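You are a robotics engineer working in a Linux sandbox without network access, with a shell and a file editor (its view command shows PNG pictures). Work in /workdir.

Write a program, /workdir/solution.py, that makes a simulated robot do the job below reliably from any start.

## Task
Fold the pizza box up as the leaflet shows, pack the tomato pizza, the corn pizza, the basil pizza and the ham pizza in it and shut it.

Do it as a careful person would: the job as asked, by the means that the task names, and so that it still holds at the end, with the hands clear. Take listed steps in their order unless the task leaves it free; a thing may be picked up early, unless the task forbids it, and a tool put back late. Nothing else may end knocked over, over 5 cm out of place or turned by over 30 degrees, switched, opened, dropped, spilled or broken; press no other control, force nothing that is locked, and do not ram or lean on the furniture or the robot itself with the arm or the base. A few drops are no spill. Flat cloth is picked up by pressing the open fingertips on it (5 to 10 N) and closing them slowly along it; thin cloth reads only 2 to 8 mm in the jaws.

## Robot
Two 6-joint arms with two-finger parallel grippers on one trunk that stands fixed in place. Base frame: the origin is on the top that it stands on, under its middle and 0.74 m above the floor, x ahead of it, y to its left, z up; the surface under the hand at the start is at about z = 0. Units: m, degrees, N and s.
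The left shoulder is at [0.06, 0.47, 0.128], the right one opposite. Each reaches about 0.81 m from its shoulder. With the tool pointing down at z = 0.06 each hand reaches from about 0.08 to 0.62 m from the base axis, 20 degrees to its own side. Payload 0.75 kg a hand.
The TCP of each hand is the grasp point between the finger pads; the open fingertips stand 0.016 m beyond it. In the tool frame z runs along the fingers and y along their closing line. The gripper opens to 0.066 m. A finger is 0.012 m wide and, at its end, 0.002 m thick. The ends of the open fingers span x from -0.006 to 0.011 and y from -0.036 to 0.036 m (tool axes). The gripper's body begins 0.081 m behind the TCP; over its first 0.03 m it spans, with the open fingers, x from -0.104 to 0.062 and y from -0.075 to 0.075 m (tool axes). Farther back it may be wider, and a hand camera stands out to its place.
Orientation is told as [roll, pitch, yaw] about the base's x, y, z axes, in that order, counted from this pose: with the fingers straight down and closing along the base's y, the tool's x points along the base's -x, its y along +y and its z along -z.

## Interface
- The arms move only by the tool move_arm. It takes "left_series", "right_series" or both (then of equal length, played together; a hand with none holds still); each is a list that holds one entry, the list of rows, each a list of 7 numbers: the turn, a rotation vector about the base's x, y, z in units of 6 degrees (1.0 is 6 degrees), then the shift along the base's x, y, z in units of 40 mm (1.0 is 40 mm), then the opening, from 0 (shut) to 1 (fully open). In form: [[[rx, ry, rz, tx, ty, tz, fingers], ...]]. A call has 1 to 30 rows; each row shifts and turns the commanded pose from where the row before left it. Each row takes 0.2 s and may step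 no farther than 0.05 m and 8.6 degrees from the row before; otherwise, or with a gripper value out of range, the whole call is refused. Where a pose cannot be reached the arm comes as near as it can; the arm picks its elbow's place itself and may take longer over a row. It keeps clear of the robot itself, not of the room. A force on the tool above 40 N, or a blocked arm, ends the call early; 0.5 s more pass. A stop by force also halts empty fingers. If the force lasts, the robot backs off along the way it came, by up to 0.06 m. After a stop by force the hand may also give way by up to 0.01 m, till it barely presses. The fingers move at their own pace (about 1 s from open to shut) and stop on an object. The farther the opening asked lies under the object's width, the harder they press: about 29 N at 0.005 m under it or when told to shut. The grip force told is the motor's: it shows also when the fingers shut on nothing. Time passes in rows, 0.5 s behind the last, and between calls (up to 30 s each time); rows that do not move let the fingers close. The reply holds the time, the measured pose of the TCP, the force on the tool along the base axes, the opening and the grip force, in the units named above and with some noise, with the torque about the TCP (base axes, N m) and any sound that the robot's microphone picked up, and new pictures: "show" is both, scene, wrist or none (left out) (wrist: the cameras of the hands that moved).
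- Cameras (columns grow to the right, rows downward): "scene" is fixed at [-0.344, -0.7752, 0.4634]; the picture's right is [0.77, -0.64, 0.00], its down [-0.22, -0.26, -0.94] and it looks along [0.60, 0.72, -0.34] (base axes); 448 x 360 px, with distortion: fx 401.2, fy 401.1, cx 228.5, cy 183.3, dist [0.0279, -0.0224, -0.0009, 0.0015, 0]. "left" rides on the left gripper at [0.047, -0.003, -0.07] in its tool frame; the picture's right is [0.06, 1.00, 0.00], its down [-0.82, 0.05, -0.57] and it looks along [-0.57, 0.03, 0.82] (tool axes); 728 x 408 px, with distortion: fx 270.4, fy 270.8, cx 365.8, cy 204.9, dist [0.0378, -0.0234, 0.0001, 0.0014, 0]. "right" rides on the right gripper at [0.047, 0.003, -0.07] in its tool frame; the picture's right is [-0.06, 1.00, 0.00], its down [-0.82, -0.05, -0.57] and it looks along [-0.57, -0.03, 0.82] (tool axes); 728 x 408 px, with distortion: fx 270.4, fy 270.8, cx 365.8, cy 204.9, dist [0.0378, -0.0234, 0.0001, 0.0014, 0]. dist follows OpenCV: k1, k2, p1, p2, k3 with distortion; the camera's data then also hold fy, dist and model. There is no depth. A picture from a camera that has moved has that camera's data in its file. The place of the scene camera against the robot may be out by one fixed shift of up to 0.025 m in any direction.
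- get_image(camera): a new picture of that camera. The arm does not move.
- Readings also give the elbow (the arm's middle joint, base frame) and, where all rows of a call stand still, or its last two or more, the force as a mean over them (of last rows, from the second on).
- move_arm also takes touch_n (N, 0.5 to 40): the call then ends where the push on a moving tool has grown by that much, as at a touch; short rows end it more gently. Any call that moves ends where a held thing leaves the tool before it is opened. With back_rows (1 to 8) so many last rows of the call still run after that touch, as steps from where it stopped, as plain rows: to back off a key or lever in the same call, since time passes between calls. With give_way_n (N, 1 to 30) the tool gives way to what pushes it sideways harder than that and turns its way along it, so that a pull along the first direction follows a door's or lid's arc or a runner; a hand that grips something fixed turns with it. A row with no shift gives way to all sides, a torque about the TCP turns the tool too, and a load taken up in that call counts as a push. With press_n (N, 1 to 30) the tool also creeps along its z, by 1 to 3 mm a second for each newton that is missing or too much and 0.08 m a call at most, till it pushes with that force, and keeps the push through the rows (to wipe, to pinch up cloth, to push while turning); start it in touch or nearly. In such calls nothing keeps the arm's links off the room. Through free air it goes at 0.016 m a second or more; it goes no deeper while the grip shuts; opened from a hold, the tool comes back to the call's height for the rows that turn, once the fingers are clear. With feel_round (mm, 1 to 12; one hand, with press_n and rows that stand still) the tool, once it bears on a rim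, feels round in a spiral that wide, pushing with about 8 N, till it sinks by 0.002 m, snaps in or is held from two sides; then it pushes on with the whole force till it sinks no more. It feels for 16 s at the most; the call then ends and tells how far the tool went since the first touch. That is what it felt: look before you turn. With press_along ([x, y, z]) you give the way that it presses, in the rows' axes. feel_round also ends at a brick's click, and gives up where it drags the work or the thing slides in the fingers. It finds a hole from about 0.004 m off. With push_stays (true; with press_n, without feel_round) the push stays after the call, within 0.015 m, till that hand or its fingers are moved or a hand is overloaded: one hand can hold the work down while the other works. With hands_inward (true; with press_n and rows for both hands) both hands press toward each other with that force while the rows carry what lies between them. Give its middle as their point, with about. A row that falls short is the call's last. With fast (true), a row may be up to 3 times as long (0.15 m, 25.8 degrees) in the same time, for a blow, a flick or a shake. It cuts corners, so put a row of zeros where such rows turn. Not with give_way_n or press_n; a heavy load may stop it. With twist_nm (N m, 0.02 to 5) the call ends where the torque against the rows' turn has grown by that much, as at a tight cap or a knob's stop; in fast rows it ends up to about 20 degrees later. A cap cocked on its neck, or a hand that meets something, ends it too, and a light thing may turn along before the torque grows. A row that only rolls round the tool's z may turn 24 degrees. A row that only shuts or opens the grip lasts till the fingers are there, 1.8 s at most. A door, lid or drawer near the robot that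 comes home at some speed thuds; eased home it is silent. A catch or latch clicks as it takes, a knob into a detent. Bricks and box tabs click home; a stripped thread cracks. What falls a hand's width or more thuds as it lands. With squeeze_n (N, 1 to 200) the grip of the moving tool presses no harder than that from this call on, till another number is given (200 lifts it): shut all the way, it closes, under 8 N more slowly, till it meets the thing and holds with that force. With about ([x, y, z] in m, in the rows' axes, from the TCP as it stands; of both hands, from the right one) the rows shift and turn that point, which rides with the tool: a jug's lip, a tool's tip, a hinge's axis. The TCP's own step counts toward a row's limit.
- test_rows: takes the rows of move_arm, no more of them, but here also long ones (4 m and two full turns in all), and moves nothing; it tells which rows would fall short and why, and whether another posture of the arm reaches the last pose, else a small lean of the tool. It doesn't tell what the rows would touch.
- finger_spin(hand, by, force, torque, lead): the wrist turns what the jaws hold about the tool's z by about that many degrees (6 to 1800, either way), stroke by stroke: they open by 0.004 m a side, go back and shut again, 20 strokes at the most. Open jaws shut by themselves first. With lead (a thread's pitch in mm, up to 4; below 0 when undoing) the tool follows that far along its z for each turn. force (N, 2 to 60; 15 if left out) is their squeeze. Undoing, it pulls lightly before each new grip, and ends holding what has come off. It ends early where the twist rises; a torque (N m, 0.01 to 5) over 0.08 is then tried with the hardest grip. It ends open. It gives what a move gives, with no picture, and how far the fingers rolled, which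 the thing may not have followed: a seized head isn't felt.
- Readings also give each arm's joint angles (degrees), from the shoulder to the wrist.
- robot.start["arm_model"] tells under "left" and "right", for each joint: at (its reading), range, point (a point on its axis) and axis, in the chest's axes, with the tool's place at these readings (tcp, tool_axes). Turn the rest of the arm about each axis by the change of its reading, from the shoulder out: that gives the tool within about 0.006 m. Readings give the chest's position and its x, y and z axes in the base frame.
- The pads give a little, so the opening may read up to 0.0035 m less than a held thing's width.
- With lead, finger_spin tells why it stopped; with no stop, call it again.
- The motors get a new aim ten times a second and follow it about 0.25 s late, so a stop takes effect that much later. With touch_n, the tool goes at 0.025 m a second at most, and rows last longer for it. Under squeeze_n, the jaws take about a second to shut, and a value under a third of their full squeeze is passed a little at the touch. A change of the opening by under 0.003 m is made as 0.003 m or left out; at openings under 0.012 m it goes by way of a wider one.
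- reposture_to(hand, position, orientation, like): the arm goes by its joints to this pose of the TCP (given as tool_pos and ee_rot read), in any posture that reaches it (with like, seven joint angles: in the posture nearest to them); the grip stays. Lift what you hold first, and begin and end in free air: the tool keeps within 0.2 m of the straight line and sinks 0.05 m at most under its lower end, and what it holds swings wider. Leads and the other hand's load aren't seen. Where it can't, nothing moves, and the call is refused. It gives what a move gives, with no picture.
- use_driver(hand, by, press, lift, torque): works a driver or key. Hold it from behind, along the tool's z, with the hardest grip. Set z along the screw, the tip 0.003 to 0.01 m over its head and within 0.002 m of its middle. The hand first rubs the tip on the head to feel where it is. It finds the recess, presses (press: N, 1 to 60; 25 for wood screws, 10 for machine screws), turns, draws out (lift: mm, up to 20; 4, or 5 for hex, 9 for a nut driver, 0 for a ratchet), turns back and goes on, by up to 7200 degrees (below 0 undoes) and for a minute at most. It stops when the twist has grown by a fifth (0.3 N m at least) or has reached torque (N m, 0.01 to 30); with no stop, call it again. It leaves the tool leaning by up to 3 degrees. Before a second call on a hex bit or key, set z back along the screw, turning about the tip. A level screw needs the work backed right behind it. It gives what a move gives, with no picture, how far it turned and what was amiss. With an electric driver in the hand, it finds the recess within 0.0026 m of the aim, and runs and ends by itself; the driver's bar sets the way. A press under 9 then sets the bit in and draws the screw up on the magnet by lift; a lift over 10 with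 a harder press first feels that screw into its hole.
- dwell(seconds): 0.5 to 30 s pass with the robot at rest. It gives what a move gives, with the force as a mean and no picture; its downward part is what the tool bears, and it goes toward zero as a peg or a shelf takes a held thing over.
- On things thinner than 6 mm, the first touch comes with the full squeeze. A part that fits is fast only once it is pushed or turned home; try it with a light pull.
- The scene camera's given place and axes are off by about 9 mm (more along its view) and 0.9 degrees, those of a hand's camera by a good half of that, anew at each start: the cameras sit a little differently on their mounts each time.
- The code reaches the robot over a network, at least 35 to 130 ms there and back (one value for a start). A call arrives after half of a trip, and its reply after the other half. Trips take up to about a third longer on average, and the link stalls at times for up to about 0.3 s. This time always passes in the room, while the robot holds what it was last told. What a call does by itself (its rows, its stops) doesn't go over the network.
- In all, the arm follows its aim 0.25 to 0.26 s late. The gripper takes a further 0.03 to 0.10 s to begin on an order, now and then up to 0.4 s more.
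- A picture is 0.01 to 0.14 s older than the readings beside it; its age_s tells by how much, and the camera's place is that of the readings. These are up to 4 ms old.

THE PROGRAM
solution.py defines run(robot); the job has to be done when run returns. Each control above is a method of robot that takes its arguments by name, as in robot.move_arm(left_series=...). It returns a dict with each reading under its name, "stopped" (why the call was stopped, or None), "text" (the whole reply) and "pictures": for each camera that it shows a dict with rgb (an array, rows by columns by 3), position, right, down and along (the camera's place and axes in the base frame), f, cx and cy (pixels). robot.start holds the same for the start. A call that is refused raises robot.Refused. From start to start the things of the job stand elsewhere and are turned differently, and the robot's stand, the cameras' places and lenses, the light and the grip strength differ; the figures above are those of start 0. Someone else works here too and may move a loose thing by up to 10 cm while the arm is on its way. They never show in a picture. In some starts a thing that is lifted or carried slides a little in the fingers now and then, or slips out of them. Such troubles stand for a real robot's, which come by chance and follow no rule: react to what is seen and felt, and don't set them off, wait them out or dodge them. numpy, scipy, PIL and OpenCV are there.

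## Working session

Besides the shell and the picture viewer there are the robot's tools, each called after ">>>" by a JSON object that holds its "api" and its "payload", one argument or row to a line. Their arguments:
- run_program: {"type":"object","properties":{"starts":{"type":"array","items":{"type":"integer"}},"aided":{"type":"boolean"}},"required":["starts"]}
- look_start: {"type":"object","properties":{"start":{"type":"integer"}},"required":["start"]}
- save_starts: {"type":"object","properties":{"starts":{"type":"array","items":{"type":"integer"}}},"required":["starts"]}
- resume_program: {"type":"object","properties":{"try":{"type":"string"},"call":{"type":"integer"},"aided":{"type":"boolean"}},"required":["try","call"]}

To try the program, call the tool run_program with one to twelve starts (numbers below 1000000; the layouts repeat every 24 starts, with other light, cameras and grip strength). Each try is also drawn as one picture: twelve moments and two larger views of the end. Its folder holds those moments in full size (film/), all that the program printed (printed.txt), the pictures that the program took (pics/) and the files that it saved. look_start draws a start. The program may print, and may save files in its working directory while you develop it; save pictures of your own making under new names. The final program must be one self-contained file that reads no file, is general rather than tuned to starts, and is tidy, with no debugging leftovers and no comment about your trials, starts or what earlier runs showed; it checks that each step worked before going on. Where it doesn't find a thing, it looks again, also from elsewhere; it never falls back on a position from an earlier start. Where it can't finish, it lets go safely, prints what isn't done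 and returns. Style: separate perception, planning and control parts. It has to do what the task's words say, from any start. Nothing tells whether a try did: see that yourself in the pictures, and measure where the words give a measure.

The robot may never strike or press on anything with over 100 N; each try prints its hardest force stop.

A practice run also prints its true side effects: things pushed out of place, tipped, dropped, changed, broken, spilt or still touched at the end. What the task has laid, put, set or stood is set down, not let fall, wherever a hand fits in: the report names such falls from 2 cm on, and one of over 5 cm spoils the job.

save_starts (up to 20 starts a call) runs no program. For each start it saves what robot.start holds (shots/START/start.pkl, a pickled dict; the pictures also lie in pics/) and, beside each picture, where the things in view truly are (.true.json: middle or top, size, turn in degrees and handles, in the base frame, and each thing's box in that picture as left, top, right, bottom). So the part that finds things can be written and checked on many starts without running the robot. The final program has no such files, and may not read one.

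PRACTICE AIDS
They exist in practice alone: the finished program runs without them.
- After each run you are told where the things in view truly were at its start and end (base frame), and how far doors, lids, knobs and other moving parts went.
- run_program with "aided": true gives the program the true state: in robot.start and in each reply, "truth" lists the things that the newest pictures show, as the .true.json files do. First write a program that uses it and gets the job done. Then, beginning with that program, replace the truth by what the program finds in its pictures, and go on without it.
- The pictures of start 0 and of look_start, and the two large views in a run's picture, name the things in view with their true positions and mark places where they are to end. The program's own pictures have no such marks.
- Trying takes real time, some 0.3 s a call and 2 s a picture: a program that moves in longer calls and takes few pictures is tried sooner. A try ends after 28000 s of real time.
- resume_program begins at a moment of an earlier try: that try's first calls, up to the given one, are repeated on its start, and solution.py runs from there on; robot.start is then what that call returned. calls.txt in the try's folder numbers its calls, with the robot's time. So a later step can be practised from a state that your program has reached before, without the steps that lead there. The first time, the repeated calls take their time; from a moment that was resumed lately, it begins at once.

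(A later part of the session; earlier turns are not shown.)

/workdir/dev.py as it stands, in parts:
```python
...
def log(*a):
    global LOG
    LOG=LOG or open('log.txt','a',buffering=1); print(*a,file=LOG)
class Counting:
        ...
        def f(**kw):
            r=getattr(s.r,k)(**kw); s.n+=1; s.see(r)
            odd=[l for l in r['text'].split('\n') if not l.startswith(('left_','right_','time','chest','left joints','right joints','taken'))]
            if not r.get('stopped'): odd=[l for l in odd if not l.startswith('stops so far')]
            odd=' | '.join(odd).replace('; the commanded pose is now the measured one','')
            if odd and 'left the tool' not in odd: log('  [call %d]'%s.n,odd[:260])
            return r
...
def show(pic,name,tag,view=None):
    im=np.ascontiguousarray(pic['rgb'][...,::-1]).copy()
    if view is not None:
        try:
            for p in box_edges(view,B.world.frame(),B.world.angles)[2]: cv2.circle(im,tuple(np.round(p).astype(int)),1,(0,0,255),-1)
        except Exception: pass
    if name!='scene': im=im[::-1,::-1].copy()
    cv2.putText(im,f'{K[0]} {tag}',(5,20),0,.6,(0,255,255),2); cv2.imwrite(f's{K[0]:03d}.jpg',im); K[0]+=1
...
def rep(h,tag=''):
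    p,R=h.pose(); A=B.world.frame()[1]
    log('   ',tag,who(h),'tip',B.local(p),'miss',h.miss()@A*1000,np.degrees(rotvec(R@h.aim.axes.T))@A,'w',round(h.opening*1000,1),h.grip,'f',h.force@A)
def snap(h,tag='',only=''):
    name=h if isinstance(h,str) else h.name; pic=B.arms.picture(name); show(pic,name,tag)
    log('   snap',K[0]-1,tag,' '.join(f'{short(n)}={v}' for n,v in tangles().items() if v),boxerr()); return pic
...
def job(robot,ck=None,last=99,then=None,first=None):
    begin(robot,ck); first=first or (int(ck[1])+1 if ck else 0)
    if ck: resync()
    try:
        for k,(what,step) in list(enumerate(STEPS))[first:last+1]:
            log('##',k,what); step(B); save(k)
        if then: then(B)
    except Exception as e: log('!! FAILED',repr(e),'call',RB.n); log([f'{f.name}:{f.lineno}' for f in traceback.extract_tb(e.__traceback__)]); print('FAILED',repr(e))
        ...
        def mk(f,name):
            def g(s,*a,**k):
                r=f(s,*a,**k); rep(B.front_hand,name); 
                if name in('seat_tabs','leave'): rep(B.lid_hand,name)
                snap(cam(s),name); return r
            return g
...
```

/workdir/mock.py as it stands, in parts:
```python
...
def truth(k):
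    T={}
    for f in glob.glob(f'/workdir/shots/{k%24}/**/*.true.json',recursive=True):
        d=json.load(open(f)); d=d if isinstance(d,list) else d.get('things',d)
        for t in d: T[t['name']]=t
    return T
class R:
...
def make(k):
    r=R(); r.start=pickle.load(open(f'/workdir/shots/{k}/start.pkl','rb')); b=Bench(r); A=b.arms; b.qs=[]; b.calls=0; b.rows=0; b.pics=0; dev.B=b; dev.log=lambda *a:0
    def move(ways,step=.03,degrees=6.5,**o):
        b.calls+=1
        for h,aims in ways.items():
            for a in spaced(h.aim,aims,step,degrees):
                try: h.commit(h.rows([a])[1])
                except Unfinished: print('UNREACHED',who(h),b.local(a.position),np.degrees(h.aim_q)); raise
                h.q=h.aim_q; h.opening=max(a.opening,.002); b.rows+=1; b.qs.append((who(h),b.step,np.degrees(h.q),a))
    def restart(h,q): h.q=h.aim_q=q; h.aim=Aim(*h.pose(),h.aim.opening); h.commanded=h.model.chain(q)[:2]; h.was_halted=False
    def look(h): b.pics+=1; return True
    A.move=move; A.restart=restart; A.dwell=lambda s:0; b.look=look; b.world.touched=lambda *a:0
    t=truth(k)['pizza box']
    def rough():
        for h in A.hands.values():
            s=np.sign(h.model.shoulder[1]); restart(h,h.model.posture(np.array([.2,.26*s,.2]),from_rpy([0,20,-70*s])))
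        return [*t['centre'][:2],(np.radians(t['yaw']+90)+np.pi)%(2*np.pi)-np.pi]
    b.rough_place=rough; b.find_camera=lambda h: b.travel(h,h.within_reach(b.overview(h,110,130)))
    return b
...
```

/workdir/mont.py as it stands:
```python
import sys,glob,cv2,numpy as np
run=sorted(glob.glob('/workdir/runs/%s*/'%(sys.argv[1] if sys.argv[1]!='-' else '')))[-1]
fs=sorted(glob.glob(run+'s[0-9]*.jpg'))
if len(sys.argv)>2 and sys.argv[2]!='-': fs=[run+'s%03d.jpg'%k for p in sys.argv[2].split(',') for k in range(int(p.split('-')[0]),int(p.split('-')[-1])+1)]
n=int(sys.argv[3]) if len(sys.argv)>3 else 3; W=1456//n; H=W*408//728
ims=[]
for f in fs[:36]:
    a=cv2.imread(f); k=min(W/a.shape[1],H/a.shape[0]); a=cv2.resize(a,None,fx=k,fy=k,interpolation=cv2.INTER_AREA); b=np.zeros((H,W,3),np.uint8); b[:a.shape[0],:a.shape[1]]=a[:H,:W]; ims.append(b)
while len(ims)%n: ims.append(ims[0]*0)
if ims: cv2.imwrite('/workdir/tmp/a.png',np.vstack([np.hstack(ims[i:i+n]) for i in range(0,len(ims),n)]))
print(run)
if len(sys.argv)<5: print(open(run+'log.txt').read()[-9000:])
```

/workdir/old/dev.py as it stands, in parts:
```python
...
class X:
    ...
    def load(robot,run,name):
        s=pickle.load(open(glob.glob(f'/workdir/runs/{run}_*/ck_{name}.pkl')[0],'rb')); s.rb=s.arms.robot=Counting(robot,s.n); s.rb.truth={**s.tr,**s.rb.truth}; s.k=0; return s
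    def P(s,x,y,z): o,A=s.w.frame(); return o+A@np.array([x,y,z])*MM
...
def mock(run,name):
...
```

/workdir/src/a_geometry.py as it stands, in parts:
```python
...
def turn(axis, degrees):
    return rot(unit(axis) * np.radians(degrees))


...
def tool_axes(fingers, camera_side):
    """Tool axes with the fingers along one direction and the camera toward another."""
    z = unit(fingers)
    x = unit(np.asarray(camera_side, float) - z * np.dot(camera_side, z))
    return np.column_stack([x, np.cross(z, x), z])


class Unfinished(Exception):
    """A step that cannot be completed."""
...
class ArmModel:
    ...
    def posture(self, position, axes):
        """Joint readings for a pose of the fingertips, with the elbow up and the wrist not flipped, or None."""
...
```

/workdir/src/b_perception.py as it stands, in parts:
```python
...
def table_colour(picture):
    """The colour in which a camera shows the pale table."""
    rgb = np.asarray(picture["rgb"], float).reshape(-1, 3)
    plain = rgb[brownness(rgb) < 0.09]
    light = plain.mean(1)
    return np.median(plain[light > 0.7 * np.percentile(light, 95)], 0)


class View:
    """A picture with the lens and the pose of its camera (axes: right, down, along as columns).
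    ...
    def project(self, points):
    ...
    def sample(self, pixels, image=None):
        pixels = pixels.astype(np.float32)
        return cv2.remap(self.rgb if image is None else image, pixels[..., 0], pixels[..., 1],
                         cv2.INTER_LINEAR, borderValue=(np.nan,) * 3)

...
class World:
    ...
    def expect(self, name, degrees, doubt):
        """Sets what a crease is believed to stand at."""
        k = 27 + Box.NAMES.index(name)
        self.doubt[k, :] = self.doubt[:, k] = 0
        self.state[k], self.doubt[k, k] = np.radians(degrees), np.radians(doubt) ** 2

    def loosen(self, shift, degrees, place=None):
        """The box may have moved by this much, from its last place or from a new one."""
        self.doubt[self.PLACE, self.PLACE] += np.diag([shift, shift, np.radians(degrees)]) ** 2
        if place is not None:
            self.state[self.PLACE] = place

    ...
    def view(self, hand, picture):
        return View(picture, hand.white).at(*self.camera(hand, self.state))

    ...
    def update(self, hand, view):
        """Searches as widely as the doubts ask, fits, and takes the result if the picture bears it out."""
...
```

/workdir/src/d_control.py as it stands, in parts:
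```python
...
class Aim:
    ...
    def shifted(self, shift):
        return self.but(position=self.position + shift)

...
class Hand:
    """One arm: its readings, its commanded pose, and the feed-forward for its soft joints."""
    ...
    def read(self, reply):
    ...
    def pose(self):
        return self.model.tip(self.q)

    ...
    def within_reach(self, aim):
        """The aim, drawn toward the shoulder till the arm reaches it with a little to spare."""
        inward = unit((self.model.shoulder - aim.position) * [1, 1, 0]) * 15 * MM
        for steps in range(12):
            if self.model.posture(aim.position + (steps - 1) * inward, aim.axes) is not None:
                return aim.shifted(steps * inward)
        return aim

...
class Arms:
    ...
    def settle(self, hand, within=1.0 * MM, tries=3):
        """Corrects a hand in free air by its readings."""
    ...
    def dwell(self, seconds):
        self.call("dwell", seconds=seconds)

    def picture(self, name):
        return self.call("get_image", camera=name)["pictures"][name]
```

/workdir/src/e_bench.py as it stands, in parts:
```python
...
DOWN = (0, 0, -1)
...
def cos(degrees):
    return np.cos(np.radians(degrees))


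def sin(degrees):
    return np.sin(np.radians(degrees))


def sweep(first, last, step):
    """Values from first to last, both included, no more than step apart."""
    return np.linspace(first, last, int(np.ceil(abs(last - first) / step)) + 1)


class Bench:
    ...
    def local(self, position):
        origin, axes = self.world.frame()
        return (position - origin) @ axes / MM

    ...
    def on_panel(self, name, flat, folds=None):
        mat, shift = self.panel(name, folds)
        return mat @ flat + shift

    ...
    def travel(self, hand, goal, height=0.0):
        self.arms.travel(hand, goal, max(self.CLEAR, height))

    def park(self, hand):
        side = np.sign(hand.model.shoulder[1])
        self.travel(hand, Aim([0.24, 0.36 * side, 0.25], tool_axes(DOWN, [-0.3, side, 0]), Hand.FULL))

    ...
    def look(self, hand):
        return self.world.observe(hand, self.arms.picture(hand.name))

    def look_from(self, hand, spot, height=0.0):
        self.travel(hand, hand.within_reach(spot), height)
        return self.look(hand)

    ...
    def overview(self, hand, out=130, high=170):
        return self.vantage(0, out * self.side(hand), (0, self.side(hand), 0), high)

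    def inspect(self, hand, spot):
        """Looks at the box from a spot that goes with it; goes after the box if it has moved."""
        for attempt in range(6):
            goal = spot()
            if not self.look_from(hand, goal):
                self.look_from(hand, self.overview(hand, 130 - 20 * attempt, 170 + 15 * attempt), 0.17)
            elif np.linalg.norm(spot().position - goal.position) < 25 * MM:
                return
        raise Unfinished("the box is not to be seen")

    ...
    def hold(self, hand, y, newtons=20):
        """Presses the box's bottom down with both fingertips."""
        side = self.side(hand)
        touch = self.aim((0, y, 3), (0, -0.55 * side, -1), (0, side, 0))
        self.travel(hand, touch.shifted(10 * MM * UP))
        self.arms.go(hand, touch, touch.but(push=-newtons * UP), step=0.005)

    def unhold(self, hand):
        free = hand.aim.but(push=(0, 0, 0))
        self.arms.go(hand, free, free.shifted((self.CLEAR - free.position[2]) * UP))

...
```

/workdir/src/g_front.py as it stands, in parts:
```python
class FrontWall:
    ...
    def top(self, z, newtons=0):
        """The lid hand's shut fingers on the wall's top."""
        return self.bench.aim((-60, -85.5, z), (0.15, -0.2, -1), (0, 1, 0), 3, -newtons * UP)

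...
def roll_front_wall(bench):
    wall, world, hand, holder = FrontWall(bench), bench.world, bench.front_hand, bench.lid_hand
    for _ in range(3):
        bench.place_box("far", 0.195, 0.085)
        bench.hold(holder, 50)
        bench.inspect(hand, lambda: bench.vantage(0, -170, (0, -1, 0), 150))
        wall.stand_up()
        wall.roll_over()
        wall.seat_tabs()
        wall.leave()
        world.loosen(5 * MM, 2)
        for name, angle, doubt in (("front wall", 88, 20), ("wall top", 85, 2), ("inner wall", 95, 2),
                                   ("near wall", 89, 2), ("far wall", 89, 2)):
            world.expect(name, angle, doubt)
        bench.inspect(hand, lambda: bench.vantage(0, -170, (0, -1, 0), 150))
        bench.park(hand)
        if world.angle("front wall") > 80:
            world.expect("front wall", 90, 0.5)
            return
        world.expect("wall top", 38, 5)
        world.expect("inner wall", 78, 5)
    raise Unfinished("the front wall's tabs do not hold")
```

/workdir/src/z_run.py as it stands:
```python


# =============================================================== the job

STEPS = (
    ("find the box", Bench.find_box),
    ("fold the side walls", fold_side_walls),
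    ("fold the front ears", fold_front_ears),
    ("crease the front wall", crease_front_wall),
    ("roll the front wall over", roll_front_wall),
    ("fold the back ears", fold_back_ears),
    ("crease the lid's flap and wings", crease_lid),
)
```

View /workdir/tmp/a.png

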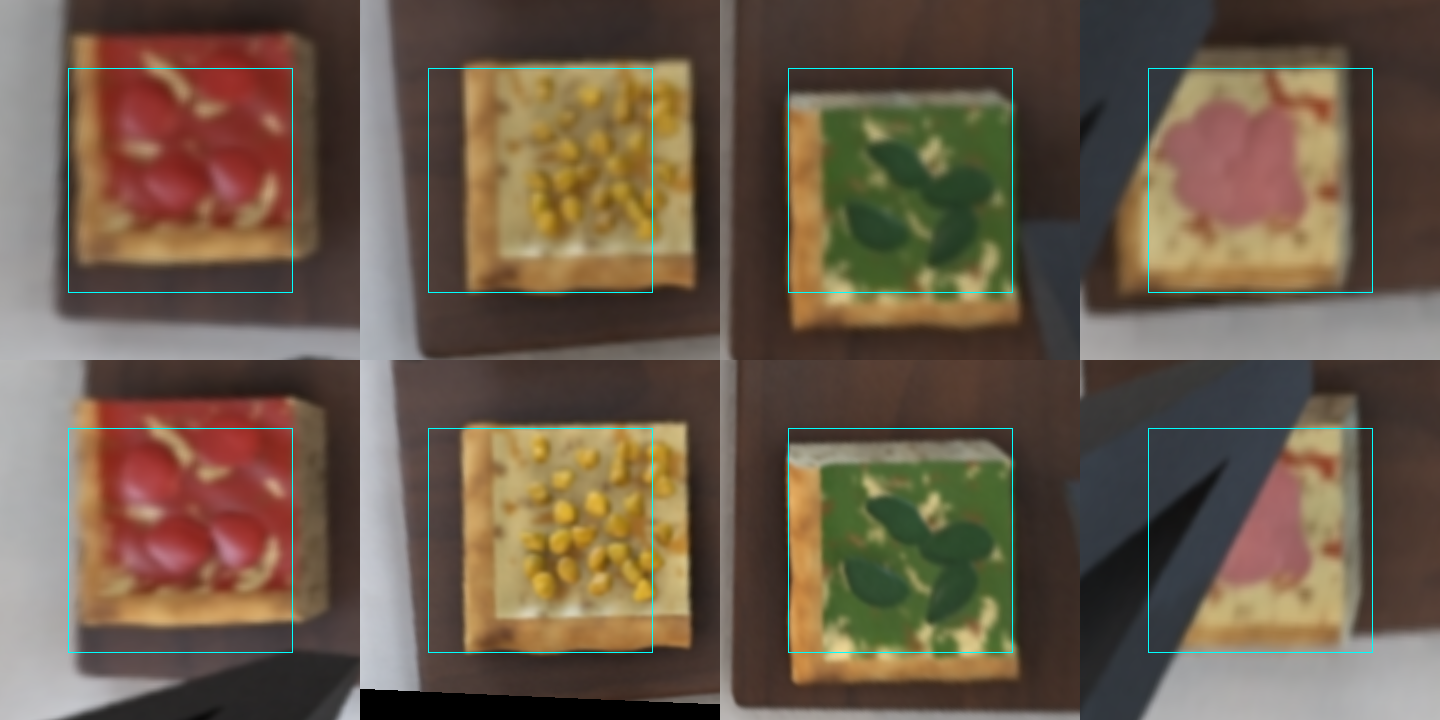

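```bash
cd /workdir; cat > src/c_pizza.py <<'E'


# =============================================================== perception of the pizzas

class Pizza(NamedTuple):
    middle: np.ndarray      # of its top
    heading: float          # of one of its edges, in degrees

    SIZE = 56 * MM
    HEIGHT = 17 * MM

    def gap(self, point):
        """How far a point lies outside the pizza, seen from above."""
        return np.abs((point - self.middle) @ turn(UP, self.heading))[:2].max() - self.SIZE / 2


def toppings(rgb):
    """For each pizza, where the colours are those of its topping."""
    red, green, blue = np.moveaxis(np.nan_to_num(rgb) + 4, -1, 0)
    return {"tomato": (red > 2.0 * green) & (blue > 0.6 * green) & (red > 70),
            "corn": (blue < 0.42 * green) & (red > green) & (red < 1.45 * green),
            "basil": (green > 1.15 * red) & (green > 1.15 * blue),
            "ham": (red > 1.3 * green) & (red < 2.0 * green) & (blue > 0.9 * green) & (red > 105)}


def top_view(view, middle, heading, reach, grid):
    """A level square of points round the middle, and their colours."""
    steps = np.arange(-reach, reach + grid / 2, grid)
    points = middle + np.stack(np.meshgrid(steps, steps, [0.0]), -1)[:, :, 0] @ turn(UP, heading).T
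    return points, view.sample(view.project(points))


def spot_topping(view, name, middle, reach):
    """The place round the middle where a pizza's topping shows most, or None."""
    points, rgb = top_view(view, middle, 0, reach, 2 * MM)
    shares = {kind: cv2.GaussianBlur(mask.astype(np.float32), (0, 0), 6) for kind, mask in toppings(rgb).items()}
    lead = 2 * shares[name] - sum(shares.values())
    return points.reshape(-1, 3)[lead.argmax()] if lead.max() > 0.1 else None


def fit_square(view, middle, heading):
    """How well the best square of a pizza's size near the middle lies on edges of the picture, and that square."""
    points, rgb = top_view(view, middle, heading, 46 * MM, MM)
    side, sides = round(Pizza.SIZE / MM), []
    for image in (rgb, rgb.transpose(1, 0, 2)):
        step = np.nan_to_num(np.abs(image[:, 2:] - image[:, :-2]).sum(-1) / (image[:, 2:] + image[:, :-2] + 40).sum(-1))
        line = np.sqrt(cv2.blur(np.minimum(step[1:-1], 0.3), (1, side - 7)).clip(0))[side // 2:-side // 2]
        sides.append(line[:, side:] + line[:, :-side])
    score = cv2.GaussianBlur(sides[0] + sides[1].T, (0, 0), 0.7)
    weight = np.clip(score - 0.97 * score.max(), 0, None) + 1e-9
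    inner = points[1 + side // 2:-1 - side // 2, 1 + side // 2:-1 - side // 2]
    return score.max(), Pizza((inner * weight[..., None]).sum((0, 1)) / weight.sum(), heading)


def find_pizza(view, name, middle, reach):
    """A pizza round the middle, with the height of its top judged by its size, or None."""
    spot = spot_topping(view, name, np.array([*middle[:2], 24 * MM]), reach)
    if spot is None:
        return None
    along_ray = lambda point, z: view.position + (point - view.position) * (view.position[2] - z) / (view.position - point)[2]
    best = lambda trials: max((fit_square(view, *trial) for trial in trials), key=lambda fit: fit[0])
    pizza = best((along_ray(spot, z * MM), heading) for z in (18, 29) for heading in range(0, 90, 5))[1]
    pizza = best((along_ray(pizza.middle, z * MM), pizza.heading) for z in range(10, 40, 2))[1]
    score, pizza = best((pizza.middle, pizza.heading + change) for change in range(-4, 5))
    return pizza if score > 0.9 else None
E
cat > tmp/pz.py <<'E'
import sys; sys.path.insert(0,'/workdir')
from dev import *
N=('tomato','corn','basil','ham')
o=pickle.load(open('runs/083_start0/board.pkl','rb'))
for v,T in o:
    for n in N:
        t=T[n+' pizza']; t0=time.time(); p=find_pizza(v,n,np.array([.15,-.25,0]),.2); t0=time.time()-t0
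        print(n,None if p is None else ((p.middle-t['centre']-[0,0,.008])*1000,(p.heading-t['yaw']+45)%90-45,round(float(fit_square(v,*p)[0]),2)),round(t0,2))
from mock import truth
tiles=[]
for k in range(24):
    st=pickle.load(open(f'shots/{k}/start.pkl','rb')); pic=st['pictures']['scene']; v=View(pic,table_colour(pic)); T=truth(k)
    b=T.get('wooden serving board'); 
    if not b: continue
    pts,rgb=top_view(v,np.array([*b['centre'][:2],.029]),0,.12,.002); m=toppings(rgb); im=np.nan_to_num(rgb).clip(0,255).astype(np.uint8); mk=im//3
    for n,c in zip(N,((255,0,0),(255,255,0),(0,255,0),(255,130,255))): mk[m[n]]=c
    tiles.append(np.hstack([im,mk])[...,::-1])
while len(tiles)%6: tiles.append(tiles[0]*0)
cv2.imwrite('tmp/a.png',np.vstack([np.hstack(tiles[i:i+6]) for i in range(0,len(tiles),6)]))
E
python3 tmp/pz.py
```

```text
tomato (array([ 7.7, -1. ,  5. ]), 0.0, 1.55) 0.08
corn (array([10. , -0.5,  5. ]), 1.0, 1.98) 0.07
basil (array([ 4.6, -0.2,  7. ]), 1.0, 1.79) 0.07
ham (array([ 3.4, -3. ,  9. ]), 2.0, 1.5) 0.07
tomato (array([ 7.7, -8.3,  1. ]), 1.0, 1.6) 0.08
corn (array([ 9.2, -0.2,  1. ]), 1.0, 1.97) 0.07
basil (array([ 8.7,  1.3, -1. ]), 1.0, 1.7) 0.07
ham (array([  8.9,   9.9, -17. ]), 0.0, 1.12) 0.08
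```

View /workdir/tmp/a.png

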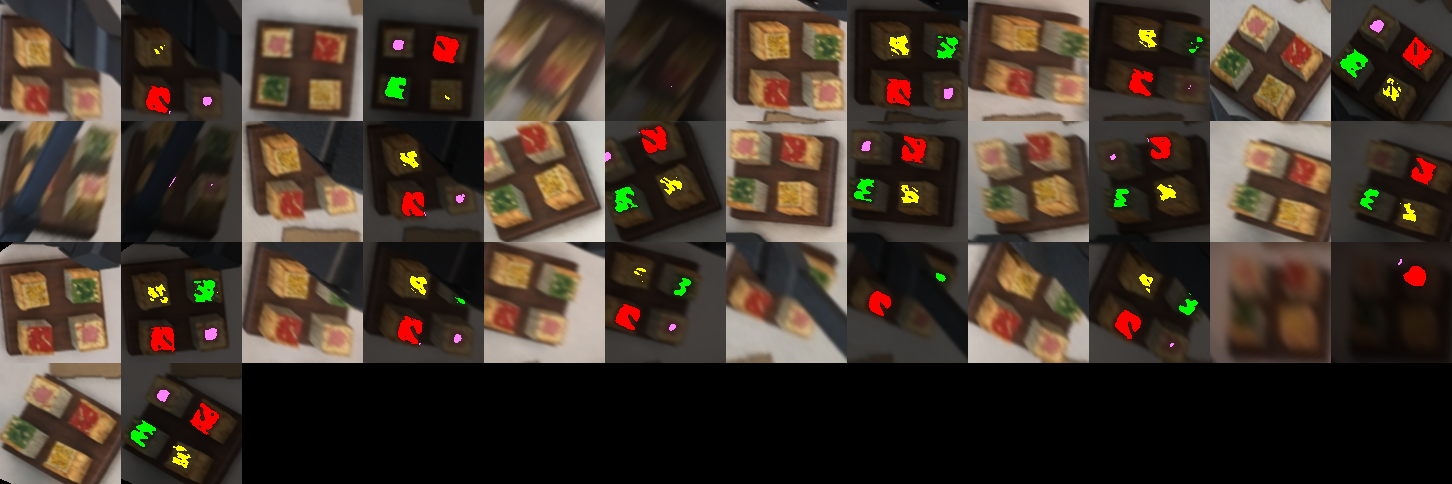

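```bash
cd /workdir; cat > src/h_lid.py <<'E'


# =============================================================== planning: the lid

class Lid:
    """The lid hand pushes the lid from behind; the front hand steadies the box and tucks the flap in."""

    FACE = 20.6         # degrees by which the fingers' pushing face slopes from the tool's axis
    LENGTH = 174.5

    def __init__(self, bench):
        self.bench, self.arms, self.world = bench, bench.arms, bench.world
        self.hand, self.helper = bench.lid_hand, bench.front_hand

    def lookout(self):
        return self.bench.aim((0, 250, 235), (0, -0.1, -1), (0, 1, 0))

    def on_flap(self, angle, opening, back=0):
        """The fingers on both sides of the flap, with the lid this far off the table."""
        lean, lid = min(0.7 * angle, 33), min(angle / 2, 10)
        fingers = np.array([0, sin(lean), -cos(lean)])
        folds = {"back wall": angle - lid, "lid": lid, "lid flap": 90 - angle + lean}
        return self.bench.aim(self.bench.on_panel("lid flap", (0, 334.7, 1.5), folds) - back * fingers,
                              fingers, (1, 0, 0), opening)

    def behind(self, wall, lid, newtons=0):
        """The fingers bear the lid by its corner while it is low, and from the upright on at its middle."""
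        angle, folds = wall + lid, {"back wall": wall, "lid": lid}
        tilt, along = np.interp(angle, [40, 65, 120, 180], [30, 45, 45, 25]), np.interp(angle, [72, 98], [155, 85])
        if angle < 90 - tilt + self.FACE:
            face = np.array([0, -sin(tilt - self.FACE), -cos(tilt - self.FACE)])
            place = self.bench.on_panel("lid", (0, 141.5 + self.LENGTH, 0), folds) + face * (self.LENGTH - along)
        else:
            place = self.bench.on_panel("lid", (0, 141.5 + along, 0), folds)
        return self.bench.aim(place + 5 * np.array([0, cos(tilt), -sin(tilt)]),
                              (0, -sin(tilt), -cos(tilt)), (0, 1, 0), 50, -newtons * UP)

    def tuck(self, lid, flap, back=0):
        """The front hand's fingertips on the outside of the flap."""
        place = self.bench.on_panel("lid flap", (0, 335.7, 0), {"back wall": 90, "lid": lid, "lid flap": flap})
        return self.bench.aim(place - [0, 3.5 + back, 3.5], (0, 1, -1), (0, -1, 0), 50)

    def lift(self):
        arms, hand = self.arms, self.hand
        self.bench.travel(hand, self.on_flap(0, 40, 30), 0.15)
        arms.go(hand, self.on_flap(0, 40), step=0.01)
        arms.settle(hand)
        arms.go(hand, self.on_flap(0, 0), self.on_flap(0, 0), squeeze_n=20)
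        if hand.opening > 0.9 * MM:
            arms.go(hand, *[self.on_flap(angle, 0) for angle in sweep(0, 55, 2.5)])
            arms.dwell(8)
            arms.go(hand, *[self.on_flap(angle, 0) for angle in sweep(55, 25, 3)])
        free = hand.aim.but(opening=40 * MM)
        arms.go(hand, free, free.shifted(-0.05 * free.axes[:, 2]), step=0.012)

    def push_up(self, last):
        """Stands the back wall up and takes the lid on to this angle."""
        wall, lid = max(6, self.world.angle("back wall") - 6), max(0, self.world.angle("lid"))
        start = self.behind(wall, lid)
        self.bench.travel(self.hand, start.shifted(self.bench.way((0, 20, 10 * (wall + lid > 90))) * MM), 0.23)
        self.arms.go(self.hand, start, step=0.01)
        self.arms.go(self.hand, *[self.behind(angle, lid) for angle in sweep(wall, 90, 3)],
                     *[self.behind(90, angle) for angle in sweep(lid, max(lid, last), 2.5)])

    def let_back(self, now, wall, lid):
        """Follows the lid as it springs back from this angle to its rest."""
        way = [self.behind(90 + (wall - 90) * share, now + (lid - now) * share) for share in sweep(0, 1, 0.06)]
        self.arms.go(self.hand, *way, way[-1].shifted(self.bench.way((0, 25, 10)) * MM))

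    def see(self, wall, lid, doubt):
        self.world.loosen(4 * MM, 1.5)
        self.world.expect("back wall", wall, doubt)
        self.world.expect("lid", lid, 5)
        self.bench.inspect(self.hand, self.lookout, 0.23)

    def steady(self):
        """The front hand presses on the front wall's top."""
        touch = self.bench.aim((0, -84, 55), (0, 1, -1), (0, -1, 0), 50)
        self.bench.travel(self.helper, touch.shifted(8 * MM * UP))
        self.arms.settle(self.helper)
        self.arms.go(self.helper, touch, touch.but(push=-9 * UP), step=0.004)

    def tuck_flap(self):
        arms, hand, helper, way = self.arms, self.hand, self.helper, self.bench.way
        free = helper.aim.but(push=(0, 0, 0))
        arms.go(helper, free, free.shifted(way((0, -25, 10)) * MM), self.tuck(72, 88, 15))
        arms.go(hand, *[self.behind(90, lid) for lid in sweep(55, 72, 2.5)])
        arms.settle(hand)
        arms.go(helper, self.tuck(72, 110), step=0.004)
        arms.move({hand: [self.behind(90, lid) for lid in range(73, 80)],
                   helper: [self.tuck(lid, 110) for lid in range(73, 80)]})
        arms.go(helper, self.tuck(79, 110, 10), step=0.004)
        arms.go(helper, helper.aim.shifted(way((0, -40, 20)) * MM))

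    def press_home(self):
        arms, hand = self.arms, self.hand
        arms.go(hand, *[self.behind(90, lid) for lid in range(80, 88)], self.behind(90, 90, 4), degrees=1)
        arms.dwell(15)
        arms.go(hand, self.behind(90, 90).shifted(15 * MM * UP), step=0.003)
        arms.go(hand, hand.aim.shifted(self.bench.way((0, 30, 75)) * MM), step=0.01)


def raise_back_wall(bench):
    lid, world = Lid(bench), bench.world
    bench.inspect(bench.front_hand, lambda: bench.overview(bench.front_hand, 100, 130))
    bench.hold(bench.front_hand, -30)
    lid.see(0, 0, 1)
    for _ in range(4):
        if world.angle("back wall") < 9:
            lid.lift()
            lid.see(15, 2, 10)
        else:
            lid.push_up(18)
            bench.arms.dwell(8)
            lid.let_back(18, 38, 3)
            lid.see(38, 3, 12)
        if world.angle("back wall") > 28:
            bench.unhold(bench.front_hand)
            return
    raise Unfinished("the back wall does not stay up")


def shut_lid(bench):
    lid, world = Lid(bench), bench.world
    bench.inspect(bench.lid_hand, lid.lookout, 0.23)
    bench.inspect(bench.front_hand, lambda: bench.overview(bench.front_hand, 130, 130))
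    lid.steady()
    lid.push_up(55)
    lid.tuck_flap()
    lid.press_home()
    world.loosen(3 * MM, 1)
    world.expect("back wall", 88, 1.5)
    world.expect("lid", 90, 7)
    bench.park(bench.lid_hand)
    for camera in (-1, 1):
        bench.look_from(bench.front_hand, bench.aim((10 * camera, -30, 110), DOWN, (camera, 0, 0)))
    bench.park(bench.front_hand)
E
cat > src/i_pack.py <<'E'


# =============================================================== planning: packing

# Each pizza's place in the box, and the side of the hand's camera as it is set down. In this pinwheel
# the fingers always have room beside the pizzas that are already there.
SLOTS = {"tomato": ((-27, 41), (0, -1, 0)), "corn": ((41, 27), (1, 0, 0)),
         "basil": ((27, -40), (0, -1, 0)), "ham": ((-41, -27), (-1, 0, 0))}


class Packer:
    """The front hand takes the pizzas to the box, while the lid hand keeps the box in view."""

    SQUEEZE = 3.5       # N; a pizza keeps a dent from twice that
    BOARD = 12 * MM
    BITE = 11 * MM      # how far the fingertips go below a pizza's top
    OVER = 85 * MM      # height of the fingertips for a close look

    def __init__(self, bench):
        self.bench, self.arms, self.hand = bench, bench.arms, bench.front_hand
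        self.seen = {}

    def view_from(self, aim):
        self.arms.travel(self.hand, self.hand.within_reach(aim), self.OVER)
        self.arms.settle(self.hand, 2 * MM, 1)
        return self.bench.world.view(self.hand, self.arms.picture(self.hand.name))

    def slot(self, name):
        (x, y), camera = SLOTS[name]
        return self.bench.aim((x, y, (Box.CARD + Pizza.HEIGHT - self.BITE) / MM + 1), DOWN, camera, 40)

    def in_box(self, pizza):
        return np.abs(self.bench.local(pizza.middle)[:2]).max() < 85

    def room(self, name, pizza, camera):
        """The least room, up to 10 mm, that the open hand has when it takes a pizza with its camera on this side."""
        closing, gaps = np.cross(UP, camera), [10 * MM]
        for side in (1, -1):
            gaps += [other.gap(pizza.middle + side * 39 * MM * closing) - 6 * MM
                     for kind, other in self.seen.items() if kind != name]
            x, y, _ = self.bench.local(pizza.middle + side * 55 * MM * closing)
            gaps.append((max(abs(x) - 88, abs(y) - 93) * (-1 if self.in_box(pizza) else 1) - 5) * MM)
        gaps.append(np.linalg.norm((pizza.middle - 108 * MM * camera)[:2]) - 90 * MM)
        return min(gaps)

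    def over(self, name, pizza):
        """The open hand above a pizza, turned for the most room and otherwise for the least twist of the wrist."""
        choices = []
        for quarter in range(4):
            camera = turn(UP, pizza.heading + 90 * quarter)[:, 0]
            aim = Aim([*pizza.middle[:2], self.OVER], tool_axes(DOWN, camera), Hand.FULL)
            q = self.hand.model.posture(aim.position, aim.axes)
            if q is not None and abs(q[5]) < np.radians(160):
                choices.append((self.room(name, pizza, camera) - abs(q[5]) * MM, aim))
        if not choices:
            raise Unfinished(f"the {name} pizza is out of reach")
        return max(choices, key=lambda choice: choice[0])[1]

    def survey(self, name):
        """Looks for a pizza over the board, round it and in the box, and notes the others on the way."""
        side = -self.bench.lid_side
        for x, y in ((0.14, 0.29), (0.14, 0.2), (0.19, 0.06), (0.06, 0.3), (0.25, 0.3), (0.14, 0.37), (0.26, 0.17)):
            view = self.view_from(Aim([x, y * side, 0.17], tool_axes([0, 0.15 * side, -1], [0, side, 0]), Hand.FULL))
            found = {kind: find_pizza(view, kind, [x, (y - 0.04) * side], 0.16) for kind in SLOTS}
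            self.seen.update({kind: pizza for kind, pizza in found.items() if pizza and kind not in self.seen})
            if name in self.seen:
                return
        raise Unfinished(f"the {name} pizza is not to be seen")

    def find(self, name):
        """Brings the hand above a pizza, till a look from there shows it right below."""
        for _ in range(6):
            if name not in self.seen:
                self.survey(name)
            aim = self.over(name, self.seen[name])
            pizza = find_pizza(self.view_from(aim), name, self.seen.pop(name).middle, 0.12)
            if pizza:
                self.seen[name] = pizza
                goal = self.over(name, pizza)
                if np.linalg.norm(goal.position - aim.position) < 8 * MM and goal.axes[:, 0] @ aim.axes[:, 0] > cos(8):
                    return pizza
        raise Unfinished(f"the {name} pizza is not to be seen from close by")

    def holds(self):
        return abs(self.hand.opening - Pizza.SIZE + 2 * MM) < 5 * MM

    def pick(self, name, pizza):
        arms, hand = self.arms, self.hand
        ground = Box.CARD if self.in_box(pizza) else self.BOARD if pizza.middle[2] > 23 * MM else 0
        grip = self.over(name, pizza).shifted((ground + Pizza.HEIGHT - self.BITE - self.OVER) * UP)
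        arms.go(hand, grip.shifted((self.BITE + 10 * MM) * UP))
        arms.settle(hand)
        arms.go(hand, grip, grip, step=0.006)
        arms.go(hand, *[grip.but(opening=40 * MM)] * 4, squeeze_n=self.SQUEEZE)

    def put(self, name, from_box):
        """Carries the pizza low to the box and over its wall, and sets it down; gives up if it has slipped out."""
        arms, hand, bench = self.arms, self.hand, self.bench
        at_height = lambda aim, z: aim.shifted((z * MM - aim.position[2]) * UP)
        arms.go(hand, at_height(hand.aim, 72 if from_box else 46), step=0.01)
        if self.holds() and not from_box:
            before = self.slot(name).shifted(bench.way((0, -140 - SLOTS[name][0][1], 0)) * MM)
            arms.travel(hand, at_height(before, 46), 46 * MM)
        if self.holds():
            bench.look(bench.lid_hand)
            arms.travel(hand, at_height(self.slot(name), 72), 72 * MM)
            arms.settle(hand)
        if self.holds():
            arms.go(hand, at_height(self.slot(name), 34), step=0.01)
            arms.settle(hand)
            arms.go(hand, self.slot(name), self.slot(name), step=0.005)
            self.seen[name] = Pizza(hand.pose()[0] + self.BITE * UP, np.degrees(bench.world.place[2]))
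        hand.aim = hand.aim.but(opening=61 * MM)
        arms.go(hand, *[hand.aim] * 3)
        arms.go(hand, at_height(hand.aim, self.OVER / MM), step=0.01)

    def is_packed(self, name, pizza):
        turned = (pizza.heading - np.degrees(self.bench.world.place[2]) + 45) % 90 - 45
        return np.abs(self.bench.local(pizza.middle)[:2] - SLOTS[name][0]).max() + 0.5 * abs(turned) < 8

    def pack(self, name):
        for _ in range(5):
            pizza = self.find(name)
            if self.is_packed(name, pizza):
                return
            self.pick(name, pizza)
            self.put(name, self.in_box(pizza))
        raise Unfinished(f"the {name} pizza does not get to its place")


def pack_pizzas(bench):
    packer = Packer(bench)
    for name in SLOTS:
        packer.pack(name)
E
python3 - <<'E'
p='/workdir/src/e_bench.py'; s=open(p).read()
s=s.replace('def inspect(self, hand, spot):','def inspect(self, hand, spot, height=0.0):').replace('if not self.look_from(hand, goal):','if not self.look_from(hand, goal, height):').replace('170 + 15 * attempt), 0.17)','170 + 15 * attempt), max(0.17, height))')
open(p,'w').write(s)
p='/workdir/src/g_front.py'; s=open(p).read()
s=s.replace('("wall top", 85, 2), ("inner wall", 95, 2)','("wall top", 91, 2), ("inner wall", 88, 2)')
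open(p,'w').write(s)
p='/workdir/src/z_run.py'; s=open(p).read()
s=s.replace('''crease_lid),
''','''crease_lid),
    ("raise the back wall", raise_back_wall),
    ("pack the pizzas", pack_pizzas),
    ("shut the lid", shut_lid),
''')
open(p,'w').write(s)
p='/workdir/mock.py'; s=open(p).read()
s=s.replace('''    b.rough_place=rough;''','''    T=truth(k); P={}
    for n in SLOTS:
        t_=T.get(n+' pizza') or dict(centre=[.15,-.25*np.sign(np.cos(np.radians(t['yaw']))),0],yaw=0); P[n]=Pizza(np.array([*t_['centre'][:2],.029]),t_['yaw'])
    def fp(view,name,*a):
        if b.last.get(name): P[name]=b.last[name]
        return P[name]
    b.last={}; dev.find_pizza=fp; A.picture=lambda n:0; b.world.view=lambda *a:0; Packer.holds=lambda s:True
    if not hasattr(Packer,'put0'):
        Packer.put0=Packer.put
        def put(s,name,fb): s.put0(name,fb); s.bench.last[name]=s.seen[name]
        Packer.put=put
    b.rough_place=rough;''')
open(p,'w').write(s)
E
python3 mock.py; python3 mock.py 0 | grep -E '^(L|F) [789]|calls'
```

```text
L 7 [   3.  -44.   96.  -12.   29. -135.] [ 71.   3. 161.  50. 112. -19.]
L 9 [ 17. -42. 108.  -0.  27. -86.] [ 69.  12. 149.  50.  98. -28.]
F 7 [ 32. -27.  72.  -5.  24. -41.] [ 74.  25. 110.  24.  99. -16.]
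F 8 [  48.  -28.   44.   -3.   42. -116.] [ 79.  46. 150.  15.  91.  78.]
F 9 [  32.  -27.   71.   -5.   19. -107.] [ 78.  27. 137.  80.  98.  78.]
0 calls 364 rows 3499 pics 60
```

```bash
cd /workdir; cat > tmp/q.py <<'E'
import sys; sys.path.insert(0,'/workdir')
from mock import *
b=make(0)
for b.step,(what,step) in enumerate(STEPS): step(b)
for h,st,q,a in b.qs:
    if q[2]>151: print(h,st,q.round(),b.local(a.position).round(),a.axes[:,2].round(2))
print(np.degrees(b.lid_hand.model.limits).round().tolist())
E
python3 tmp/q.py | awk 'NR%2==1' | cut -c1-110; grep -h "short by\|kept clear\|itself" runs/07*/log.txt | cut -c1-260 | head -5
```

```text
L 7 [   3.  -36.  155.   34.   64. -103.] [ -0. 334.  72.] [-0.  -0.5 -0.9]
L 7 [   3.  -25.  161.   41.   50. -116.] [ -0. 334.  19.] [-0.  -0.5 -0.9]
L 7 [  11.  -24.  161.   43.   46. -110.] [  0. 314.  19.] [-0.  -0.5 -0.9]
L 7 [  12.  -27.  160.   41.   48. -106.] [  0. 311.  31.] [-0.  -0.5 -0.9]
L 7 [ 15. -31. 157.  37.  53. -98.] [ -0. 305.  53.] [-0.  -0.5 -0.9]
L 7 [ 18. -34. 153.  35.  56. -90.] [ -0. 296.  75.] [-0.  -0.5 -0.9]
[[-175.0, 175.0], [-104.0, 70.0], [2.0, 178.0], [-175.0, 175.0], [-105.0, 126.0], [-175.0, 175.0]]
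```

```bash
cd /workdir; python3 - <<'E'
p='/workdir/src/h_lid.py'; s=open(p).read()
s=s.replace('''        return self.bench.aim(place + 5 * np.array([0, cos(tilt), -sin(tilt)]),''','''        aside = np.interp(angle, [25, 60], [55, 0])     # keeps the wrist off its own shoulder
        return self.bench.aim(place + [aside, 5 * cos(tilt), -5 * sin(tilt)],''')
s=s.replace('max(6, self.world.angle("back wall") - 6)','max(8, self.world.angle("back wall") - 4)')
open(p,'w').write(s)
E
python3 tmp/q.py | cut -c1-110 | head -5
cat >> dev.py <<'E'
_fp=find_pizza
def find_pizza(view,name,middle,reach):
    p=_fp(view,name,middle,reach)
    if reach<.13:
        t=RB.fresh.get(name+' pizza'); im=view.rgb.clip(0,255).astype(np.uint8); pickle.dump((view,name,middle,t),open(f'pz{K[0]:03d}.pkl','wb'))
        if p:
            c=p.middle+np.array([[1,1,0],[1,-1,0],[-1,-1,0],[-1,1,0]])*.028@turn(UP,p.heading).T; cv2.polylines(im,[np.round(view.project(c)).astype(np.int32)],True,(0,255,255),1)
        show({'rgb':im},'h',name)
        log(f' pizza {K[0]-1} c{RB.n}',name,None if p is None else (f"at {B.local(p.middle).round()} score {fit_square(view,*p)[0]:.2f}"+('' if not t else f" err {((p.middle-t['centre']-[0,0,.008])*1000).round()} {(p.heading-t['yaw']+45)%90-45:.0f} tilt {t['tilt']}")))
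    return p
_holds=Packer.holds
def holds(s):
    r=_holds(s)
    if not r or 'holds' in VERB: rep(s.hand,f'holds {r}')
    return r
Packer.holds=holds
E
cat > solution.py <<'E'
import sys; sys.path.insert(0,'/workdir')
import dev
from dev import *
VERB.add('holds')
def watch(cls,names):
    for name in names:
        def mk(f,name):
            def g(s,*a,**k):
                r=f(s,*a,**k); rep(B().lid_hand,name); snap(B().front_hand,name); return r
            return g
        setattr(cls,name,mk(getattr(cls,name),name))
B=lambda: dev.B
watch(Lid,['lift','push_up','tuck_flap','press_home'])
def run(robot):
    job(robot,("087",6))
E
```

```text
[[-175.0, 175.0], [-104.0, 70.0], [2.0, 178.0], [-175.0, 175.0], [-105.0, 126.0], [-175.0, 175.0]]
```

>>> {"api": "resume_program", "payload": {
  "try": "087_start0",
  "call": 650,
  "aided": true
}}

```text
start 0: the program ran to its end; ended at 1574 s after 53 calls; force stops 2, the hardest at 54 N; side effects: pizza box is still touched; picture: runs/088_start0/film.png
truly, at the start (base frame, m): pizza box middle [0.188, 0.071, 0.002], turned 29.0 degrees; tomato pizza middle [0.112, -0.203, 0.021], turned -85.0 degrees; pizza box inside top [0.187, 0.072, 0.003], turned 29.0 degrees; corn pizza middle [0.115, -0.297, 0.021], turned -2.0 degrees; basil pizza middle [0.219, -0.292, 0.021], turned 94.0 degrees; ham pizza middle [0.215, -0.198, 0.021], turned 179.0 degrees; pizza box right lid wing middle [0.164, 0.322, 0.002], turned to 0.0 degrees (shut 90.0, open 0.0); wooden serving board middle [0.165, -0.247, 0.006], turned -88.0 degrees; pizza box right back ear middle [0.229, 0.227, 0.002], turned to 0.0 degrees (shut 90.0, open 0.0); leaflet middle [0.462, 0.102, 0.133], turned -88.0 degrees
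truly, at the end (base frame, m): pizza box middle [0.188, 0.002, 0.002], turned 0.0 degrees; tomato pizza middle [0.112, -0.203, 0.021], turned -85.0 degrees; pizza box inside top [0.188, 0.003, 0.003], turned 0.0 degrees; corn pizza middle [0.115, -0.297, 0.021], turned -2.0 degrees; basil pizza middle [0.219, -0.292, 0.021], turned 94.0 degrees; ham pizza middle [0.215, -0.198, 0.021], turned 179.0 degrees; pizza box inner wall middle [0.188, -0.083, 0.027], turned to 90.5 degrees (shut 90.0, open 0.0); pizza box front wall middle [0.188, -0.09, 0.027], turned to 89.4 degrees (shut 90.0, open 0.0); pizza box wall top middle [0.188, -0.087, 0.052], turned to 88.7 degrees (shut 90.0, open 0.0); pizza box right side middle [0.275, 0.002, 0.027], turned to 89.1 degrees (shut 90.0, open 0.0); pizza box left side middle [0.101, 0.001, 0.027], turned to 89.1 degrees (shut 90.0, open 0.0); pizza box right back ear middle [0.246, 0.093, 0.027], turned to 83.5 degrees (shut 90.0, open 0.0); pizza box left back ear middle [0.128, 0.091, 0.027], turned to 86.7 degrees (shut 90.0, open 0.0); pizza box back wall middle [0.187, 0.118, 0.002], turned to 0.0 degrees (shut 90.0, open 0.0); wooden serving board middle [0.165, -0.247, 0.006], turned -88.0 degrees; pizza box left lid wing middle [0.105, 0.232, 0.021], turned to 93.4 degrees (shut 90.0, open 0.0)
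truly, parts that move: pizza box right lid wing turns from 90 (shut) to 0 (open) degrees: 0 at the start, 0 to 0.4 on the way, 0.3 at the end; pizza box right back ear turns from 90 (shut) to 0 (open) degrees: 0 at the start, -34.1 to 142.9 on the way, 83.5 at the end; pizza box inner wall turns from 90 (shut) to 0 (open) degrees: 77.6 at the start, 77.4 to 132.6 on the way, 90.5 at the end; pizza box right front ear turns from 90 (shut) to 0 (open) degrees: 82.4 at the start, 82.4 to 113.2 on the way, 89.6 at the end; pizza box wall top turns from 90 (shut) to 0 (open) degrees: 1.5 at the start, 1.4 to 90.9 on the way, 88.7 at the end; pizza box left front ear turns from 90 (shut) to 0 (open) degrees: 88.5 at the start, 88.5 to 90.7 on the way, 89.6 at the end; pizza box front wall turns from 90 (shut) to 0 (open) degrees: 18.6 at the start, 18.6 to 90.5 on the way, 89.4 at the end; pizza box right side turns from 90 (shut) to 0 (open) degrees: 86.4 at the start, 86.4 to 91.7 on the way, 89.1 at the end
FAILED Unfinished('the back wall does not stay up')
```

```bash
cd /workdir; python3 mont.py - - 6 | sed -E 's/ (nfe|ffe|nbe|fbe|nw|fw|wt|iw|FW)=[89][0-9](\/[89][0-9])?//g' | cut -c1-170
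```

```text
/workdir/runs/088_start0/
resync {'lid flap': (89, 37), 'far wing': (91, 0), 'far back ear': (90, 84)} [-2.5 -9.2] unseen ['front wall', 'wall top', 'inner wall', 'near front ear', 'far front ear'
## 7 raise the back wall
 look 0 c657 F  [194   2] 1 err [-6  0  0] -1 lf=37 nwg=94 
 look 1 c663 L  [195  -1] 1 err [-7  3  0] -1 nwg=94 
    lift L tip [ -1.3 314.   73.3] miss [-1.3 -0.7  1.8] [ 0.2 -0.2 -0.2] w 39.9 0.0 f [-0.1  0.7 -1.8]
   snap 2 lift lf=36 nwg=94 err [-7  3  0] -1
 look 3 c673 L  [194  -2] 1 err [-6  4  0] -1 BW=-3/0 nwg=94 
    lift L tip [  1.1 314.7  72.5] miss [ 1.1 -0.   1. ] [-0.3  0.2  0. ] w 39.9 0.0 f [ 0.2 -0.1 -0.8]
   snap 4 lift lf=36 nwg=93 err [-6  4  0] -1
 look 5 c683 L  [194  -2] 1 err [-6  4  0] -1 BW=-3/0 nwg=94 
    lift L tip [ -1.7 315.5  70.4] miss [-1.7  0.8 -1.1] [ 0.5 -0.1  0.1] w 39.9 0.0 f [-0.2 -0.5 -0.8]
   snap 6 lift lf=34 nwg=93 err [-6  4  0] -1
 look 7 c693 L  [195  -2] 1 err [-6  4  0] -1 BW=-3/0 nwg=93 
    lift L tip [ -1.2 313.5  71.2] miss [-1.2 -1.2 -0.3] [ 0.2 -0.  -0. ] w 39.9 0.1 f [ 1.  -0.1 -0.6]
   snap 8 lift lf=34 nwg=93 err [-6  4  0] -1
 look 9 c703 L  [195  -2] 1 err [-7  4  0] -1 BW=-3/0 nwg=93 
!! FAILED Unfinished('the back wall does not stay up') call 703
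['job:97', 'raise_back_wall:121']
```

```bash
cd /workdir; sed -i 's/job(robot,("087",6))/job(robot,("087",6),first=6)/' solution.py
```

```text
(no output)
```

>>> {"api": "resume_program", "payload": {
  "try": "087_start0",
  "call": 650,
  "aided": true
}}

```text
start 0: the program ran to its end; ended at 1870 s after 139 calls; force stops 0; side effects: none; picture: runs/089_start0/film.png
truly, at the start (base frame, m): pizza box middle [0.188, 0.071, 0.002], turned 29.0 degrees; tomato pizza middle [0.112, -0.203, 0.021], turned -85.0 degrees; pizza box inside top [0.187, 0.072, 0.003], turned 29.0 degrees; corn pizza middle [0.115, -0.297, 0.021], turned -2.0 degrees; basil pizza middle [0.219, -0.292, 0.021], turned 94.0 degrees; ham pizza middle [0.215, -0.198, 0.021], turned 179.0 degrees; pizza box right lid wing middle [0.164, 0.322, 0.002], turned to 0.0 degrees (shut 90.0, open 0.0); wooden serving board middle [0.165, -0.247, 0.006], turned -88.0 degrees; pizza box right back ear middle [0.229, 0.227, 0.002], turned to 0.0 degrees (shut 90.0, open 0.0); leaflet middle [0.462, 0.102, 0.133], turned -88.0 degrees
truly, at the end (base frame, m): pizza box middle [0.198, -0.003, 0.002], turned 2.0 degrees; tomato pizza middle [0.112, -0.203, 0.021], turned -85.0 degrees; pizza box inside top [0.197, -0.002, 0.003], turned 2.0 degrees; corn pizza middle [0.115, -0.297, 0.021], turned -2.0 degrees; basil pizza middle [0.219, -0.292, 0.021], turned 94.0 degrees; ham pizza middle [0.215, -0.198, 0.021], turned 179.0 degrees; pizza box right lid wing middle [0.291, 0.231, 0.005], turned to 9.1 degrees (shut 90.0, open 0.0); pizza box lid middle [0.19, 0.225, 0.002], turned to 0.1 degrees (shut 90.0, open 0.0); pizza box lid flap middle [0.187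, 0.31, 0.022], turned to 93.3 degrees (shut 90.0, open 0.0); pizza box right back ear middle [0.254, 0.09, 0.027], turned to 83.3 degrees (shut 90.0, open 0.0); pizza box back wall middle [0.194, 0.113, 0.002], turned to -0.1 degrees (shut 90.0, open 0.0); pizza box left lid wing middle [0.109, 0.226, 0.021], turned to 93.2 degrees (shut 90.0, open 0.0); leaflet middle [0.462, 0.102, 0.133], turned -88.0 degrees; pizza box left back ear middle [0.136, 0.085, 0.027], turned to 86.5 degrees (shut 90.0, open 0.0); pizza box right side middle [0.284, 0.0, 0.027], turned to 89.1 degrees (shut 90.0, open 0.0); wooden serving board middle [0.165, -0.247, 0.006], turned -88.0 degrees
truly, parts that move: pizza box right lid wing turns from 90 (shut) to 0 (open) degrees: 0 at the start, 0 to 9.1 on the way, 9.1 at the end; pizza box right back ear turns from 90 (shut) to 0 (open) degrees: 0 at the start, 0 to 83.5 on the way, 83.3 at the end; pizza box left lid wing turns from 90 (shut) to 0 (open) degrees: 93.5 at the start, 93.2 to 93.5 on the way, 93.2 at the end; pizza box lid flap turns from 90 (shut) to 0 (open) degrees: 37.2 at the start, 37.2 to 159.7 on the way, 93.3 at the end; pizza box lid turns from 90 (shut) to 0 (open) degrees: 0.1 at the start, 0 to 0.2 on the way, 0.1 at the end; pizza box left back ear turns from 90 (shut) to 0 (open) degrees: 86.7 at the start, 86.5 to 86.7 on the way, 86.5 at the end; pizza box back wall turns from 90 (shut) to 0 (open) degrees: -0.1 at the start, -0.3 to -0 on the way, -0.1 at the end; pizza box left side turns from 90 (shut) to 0 (open) degrees: 89.1 at the start, 89.1 to 89.1 on the way, 89.1 at the end
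FAILED Unfinished('the far wing does not stay up')
```

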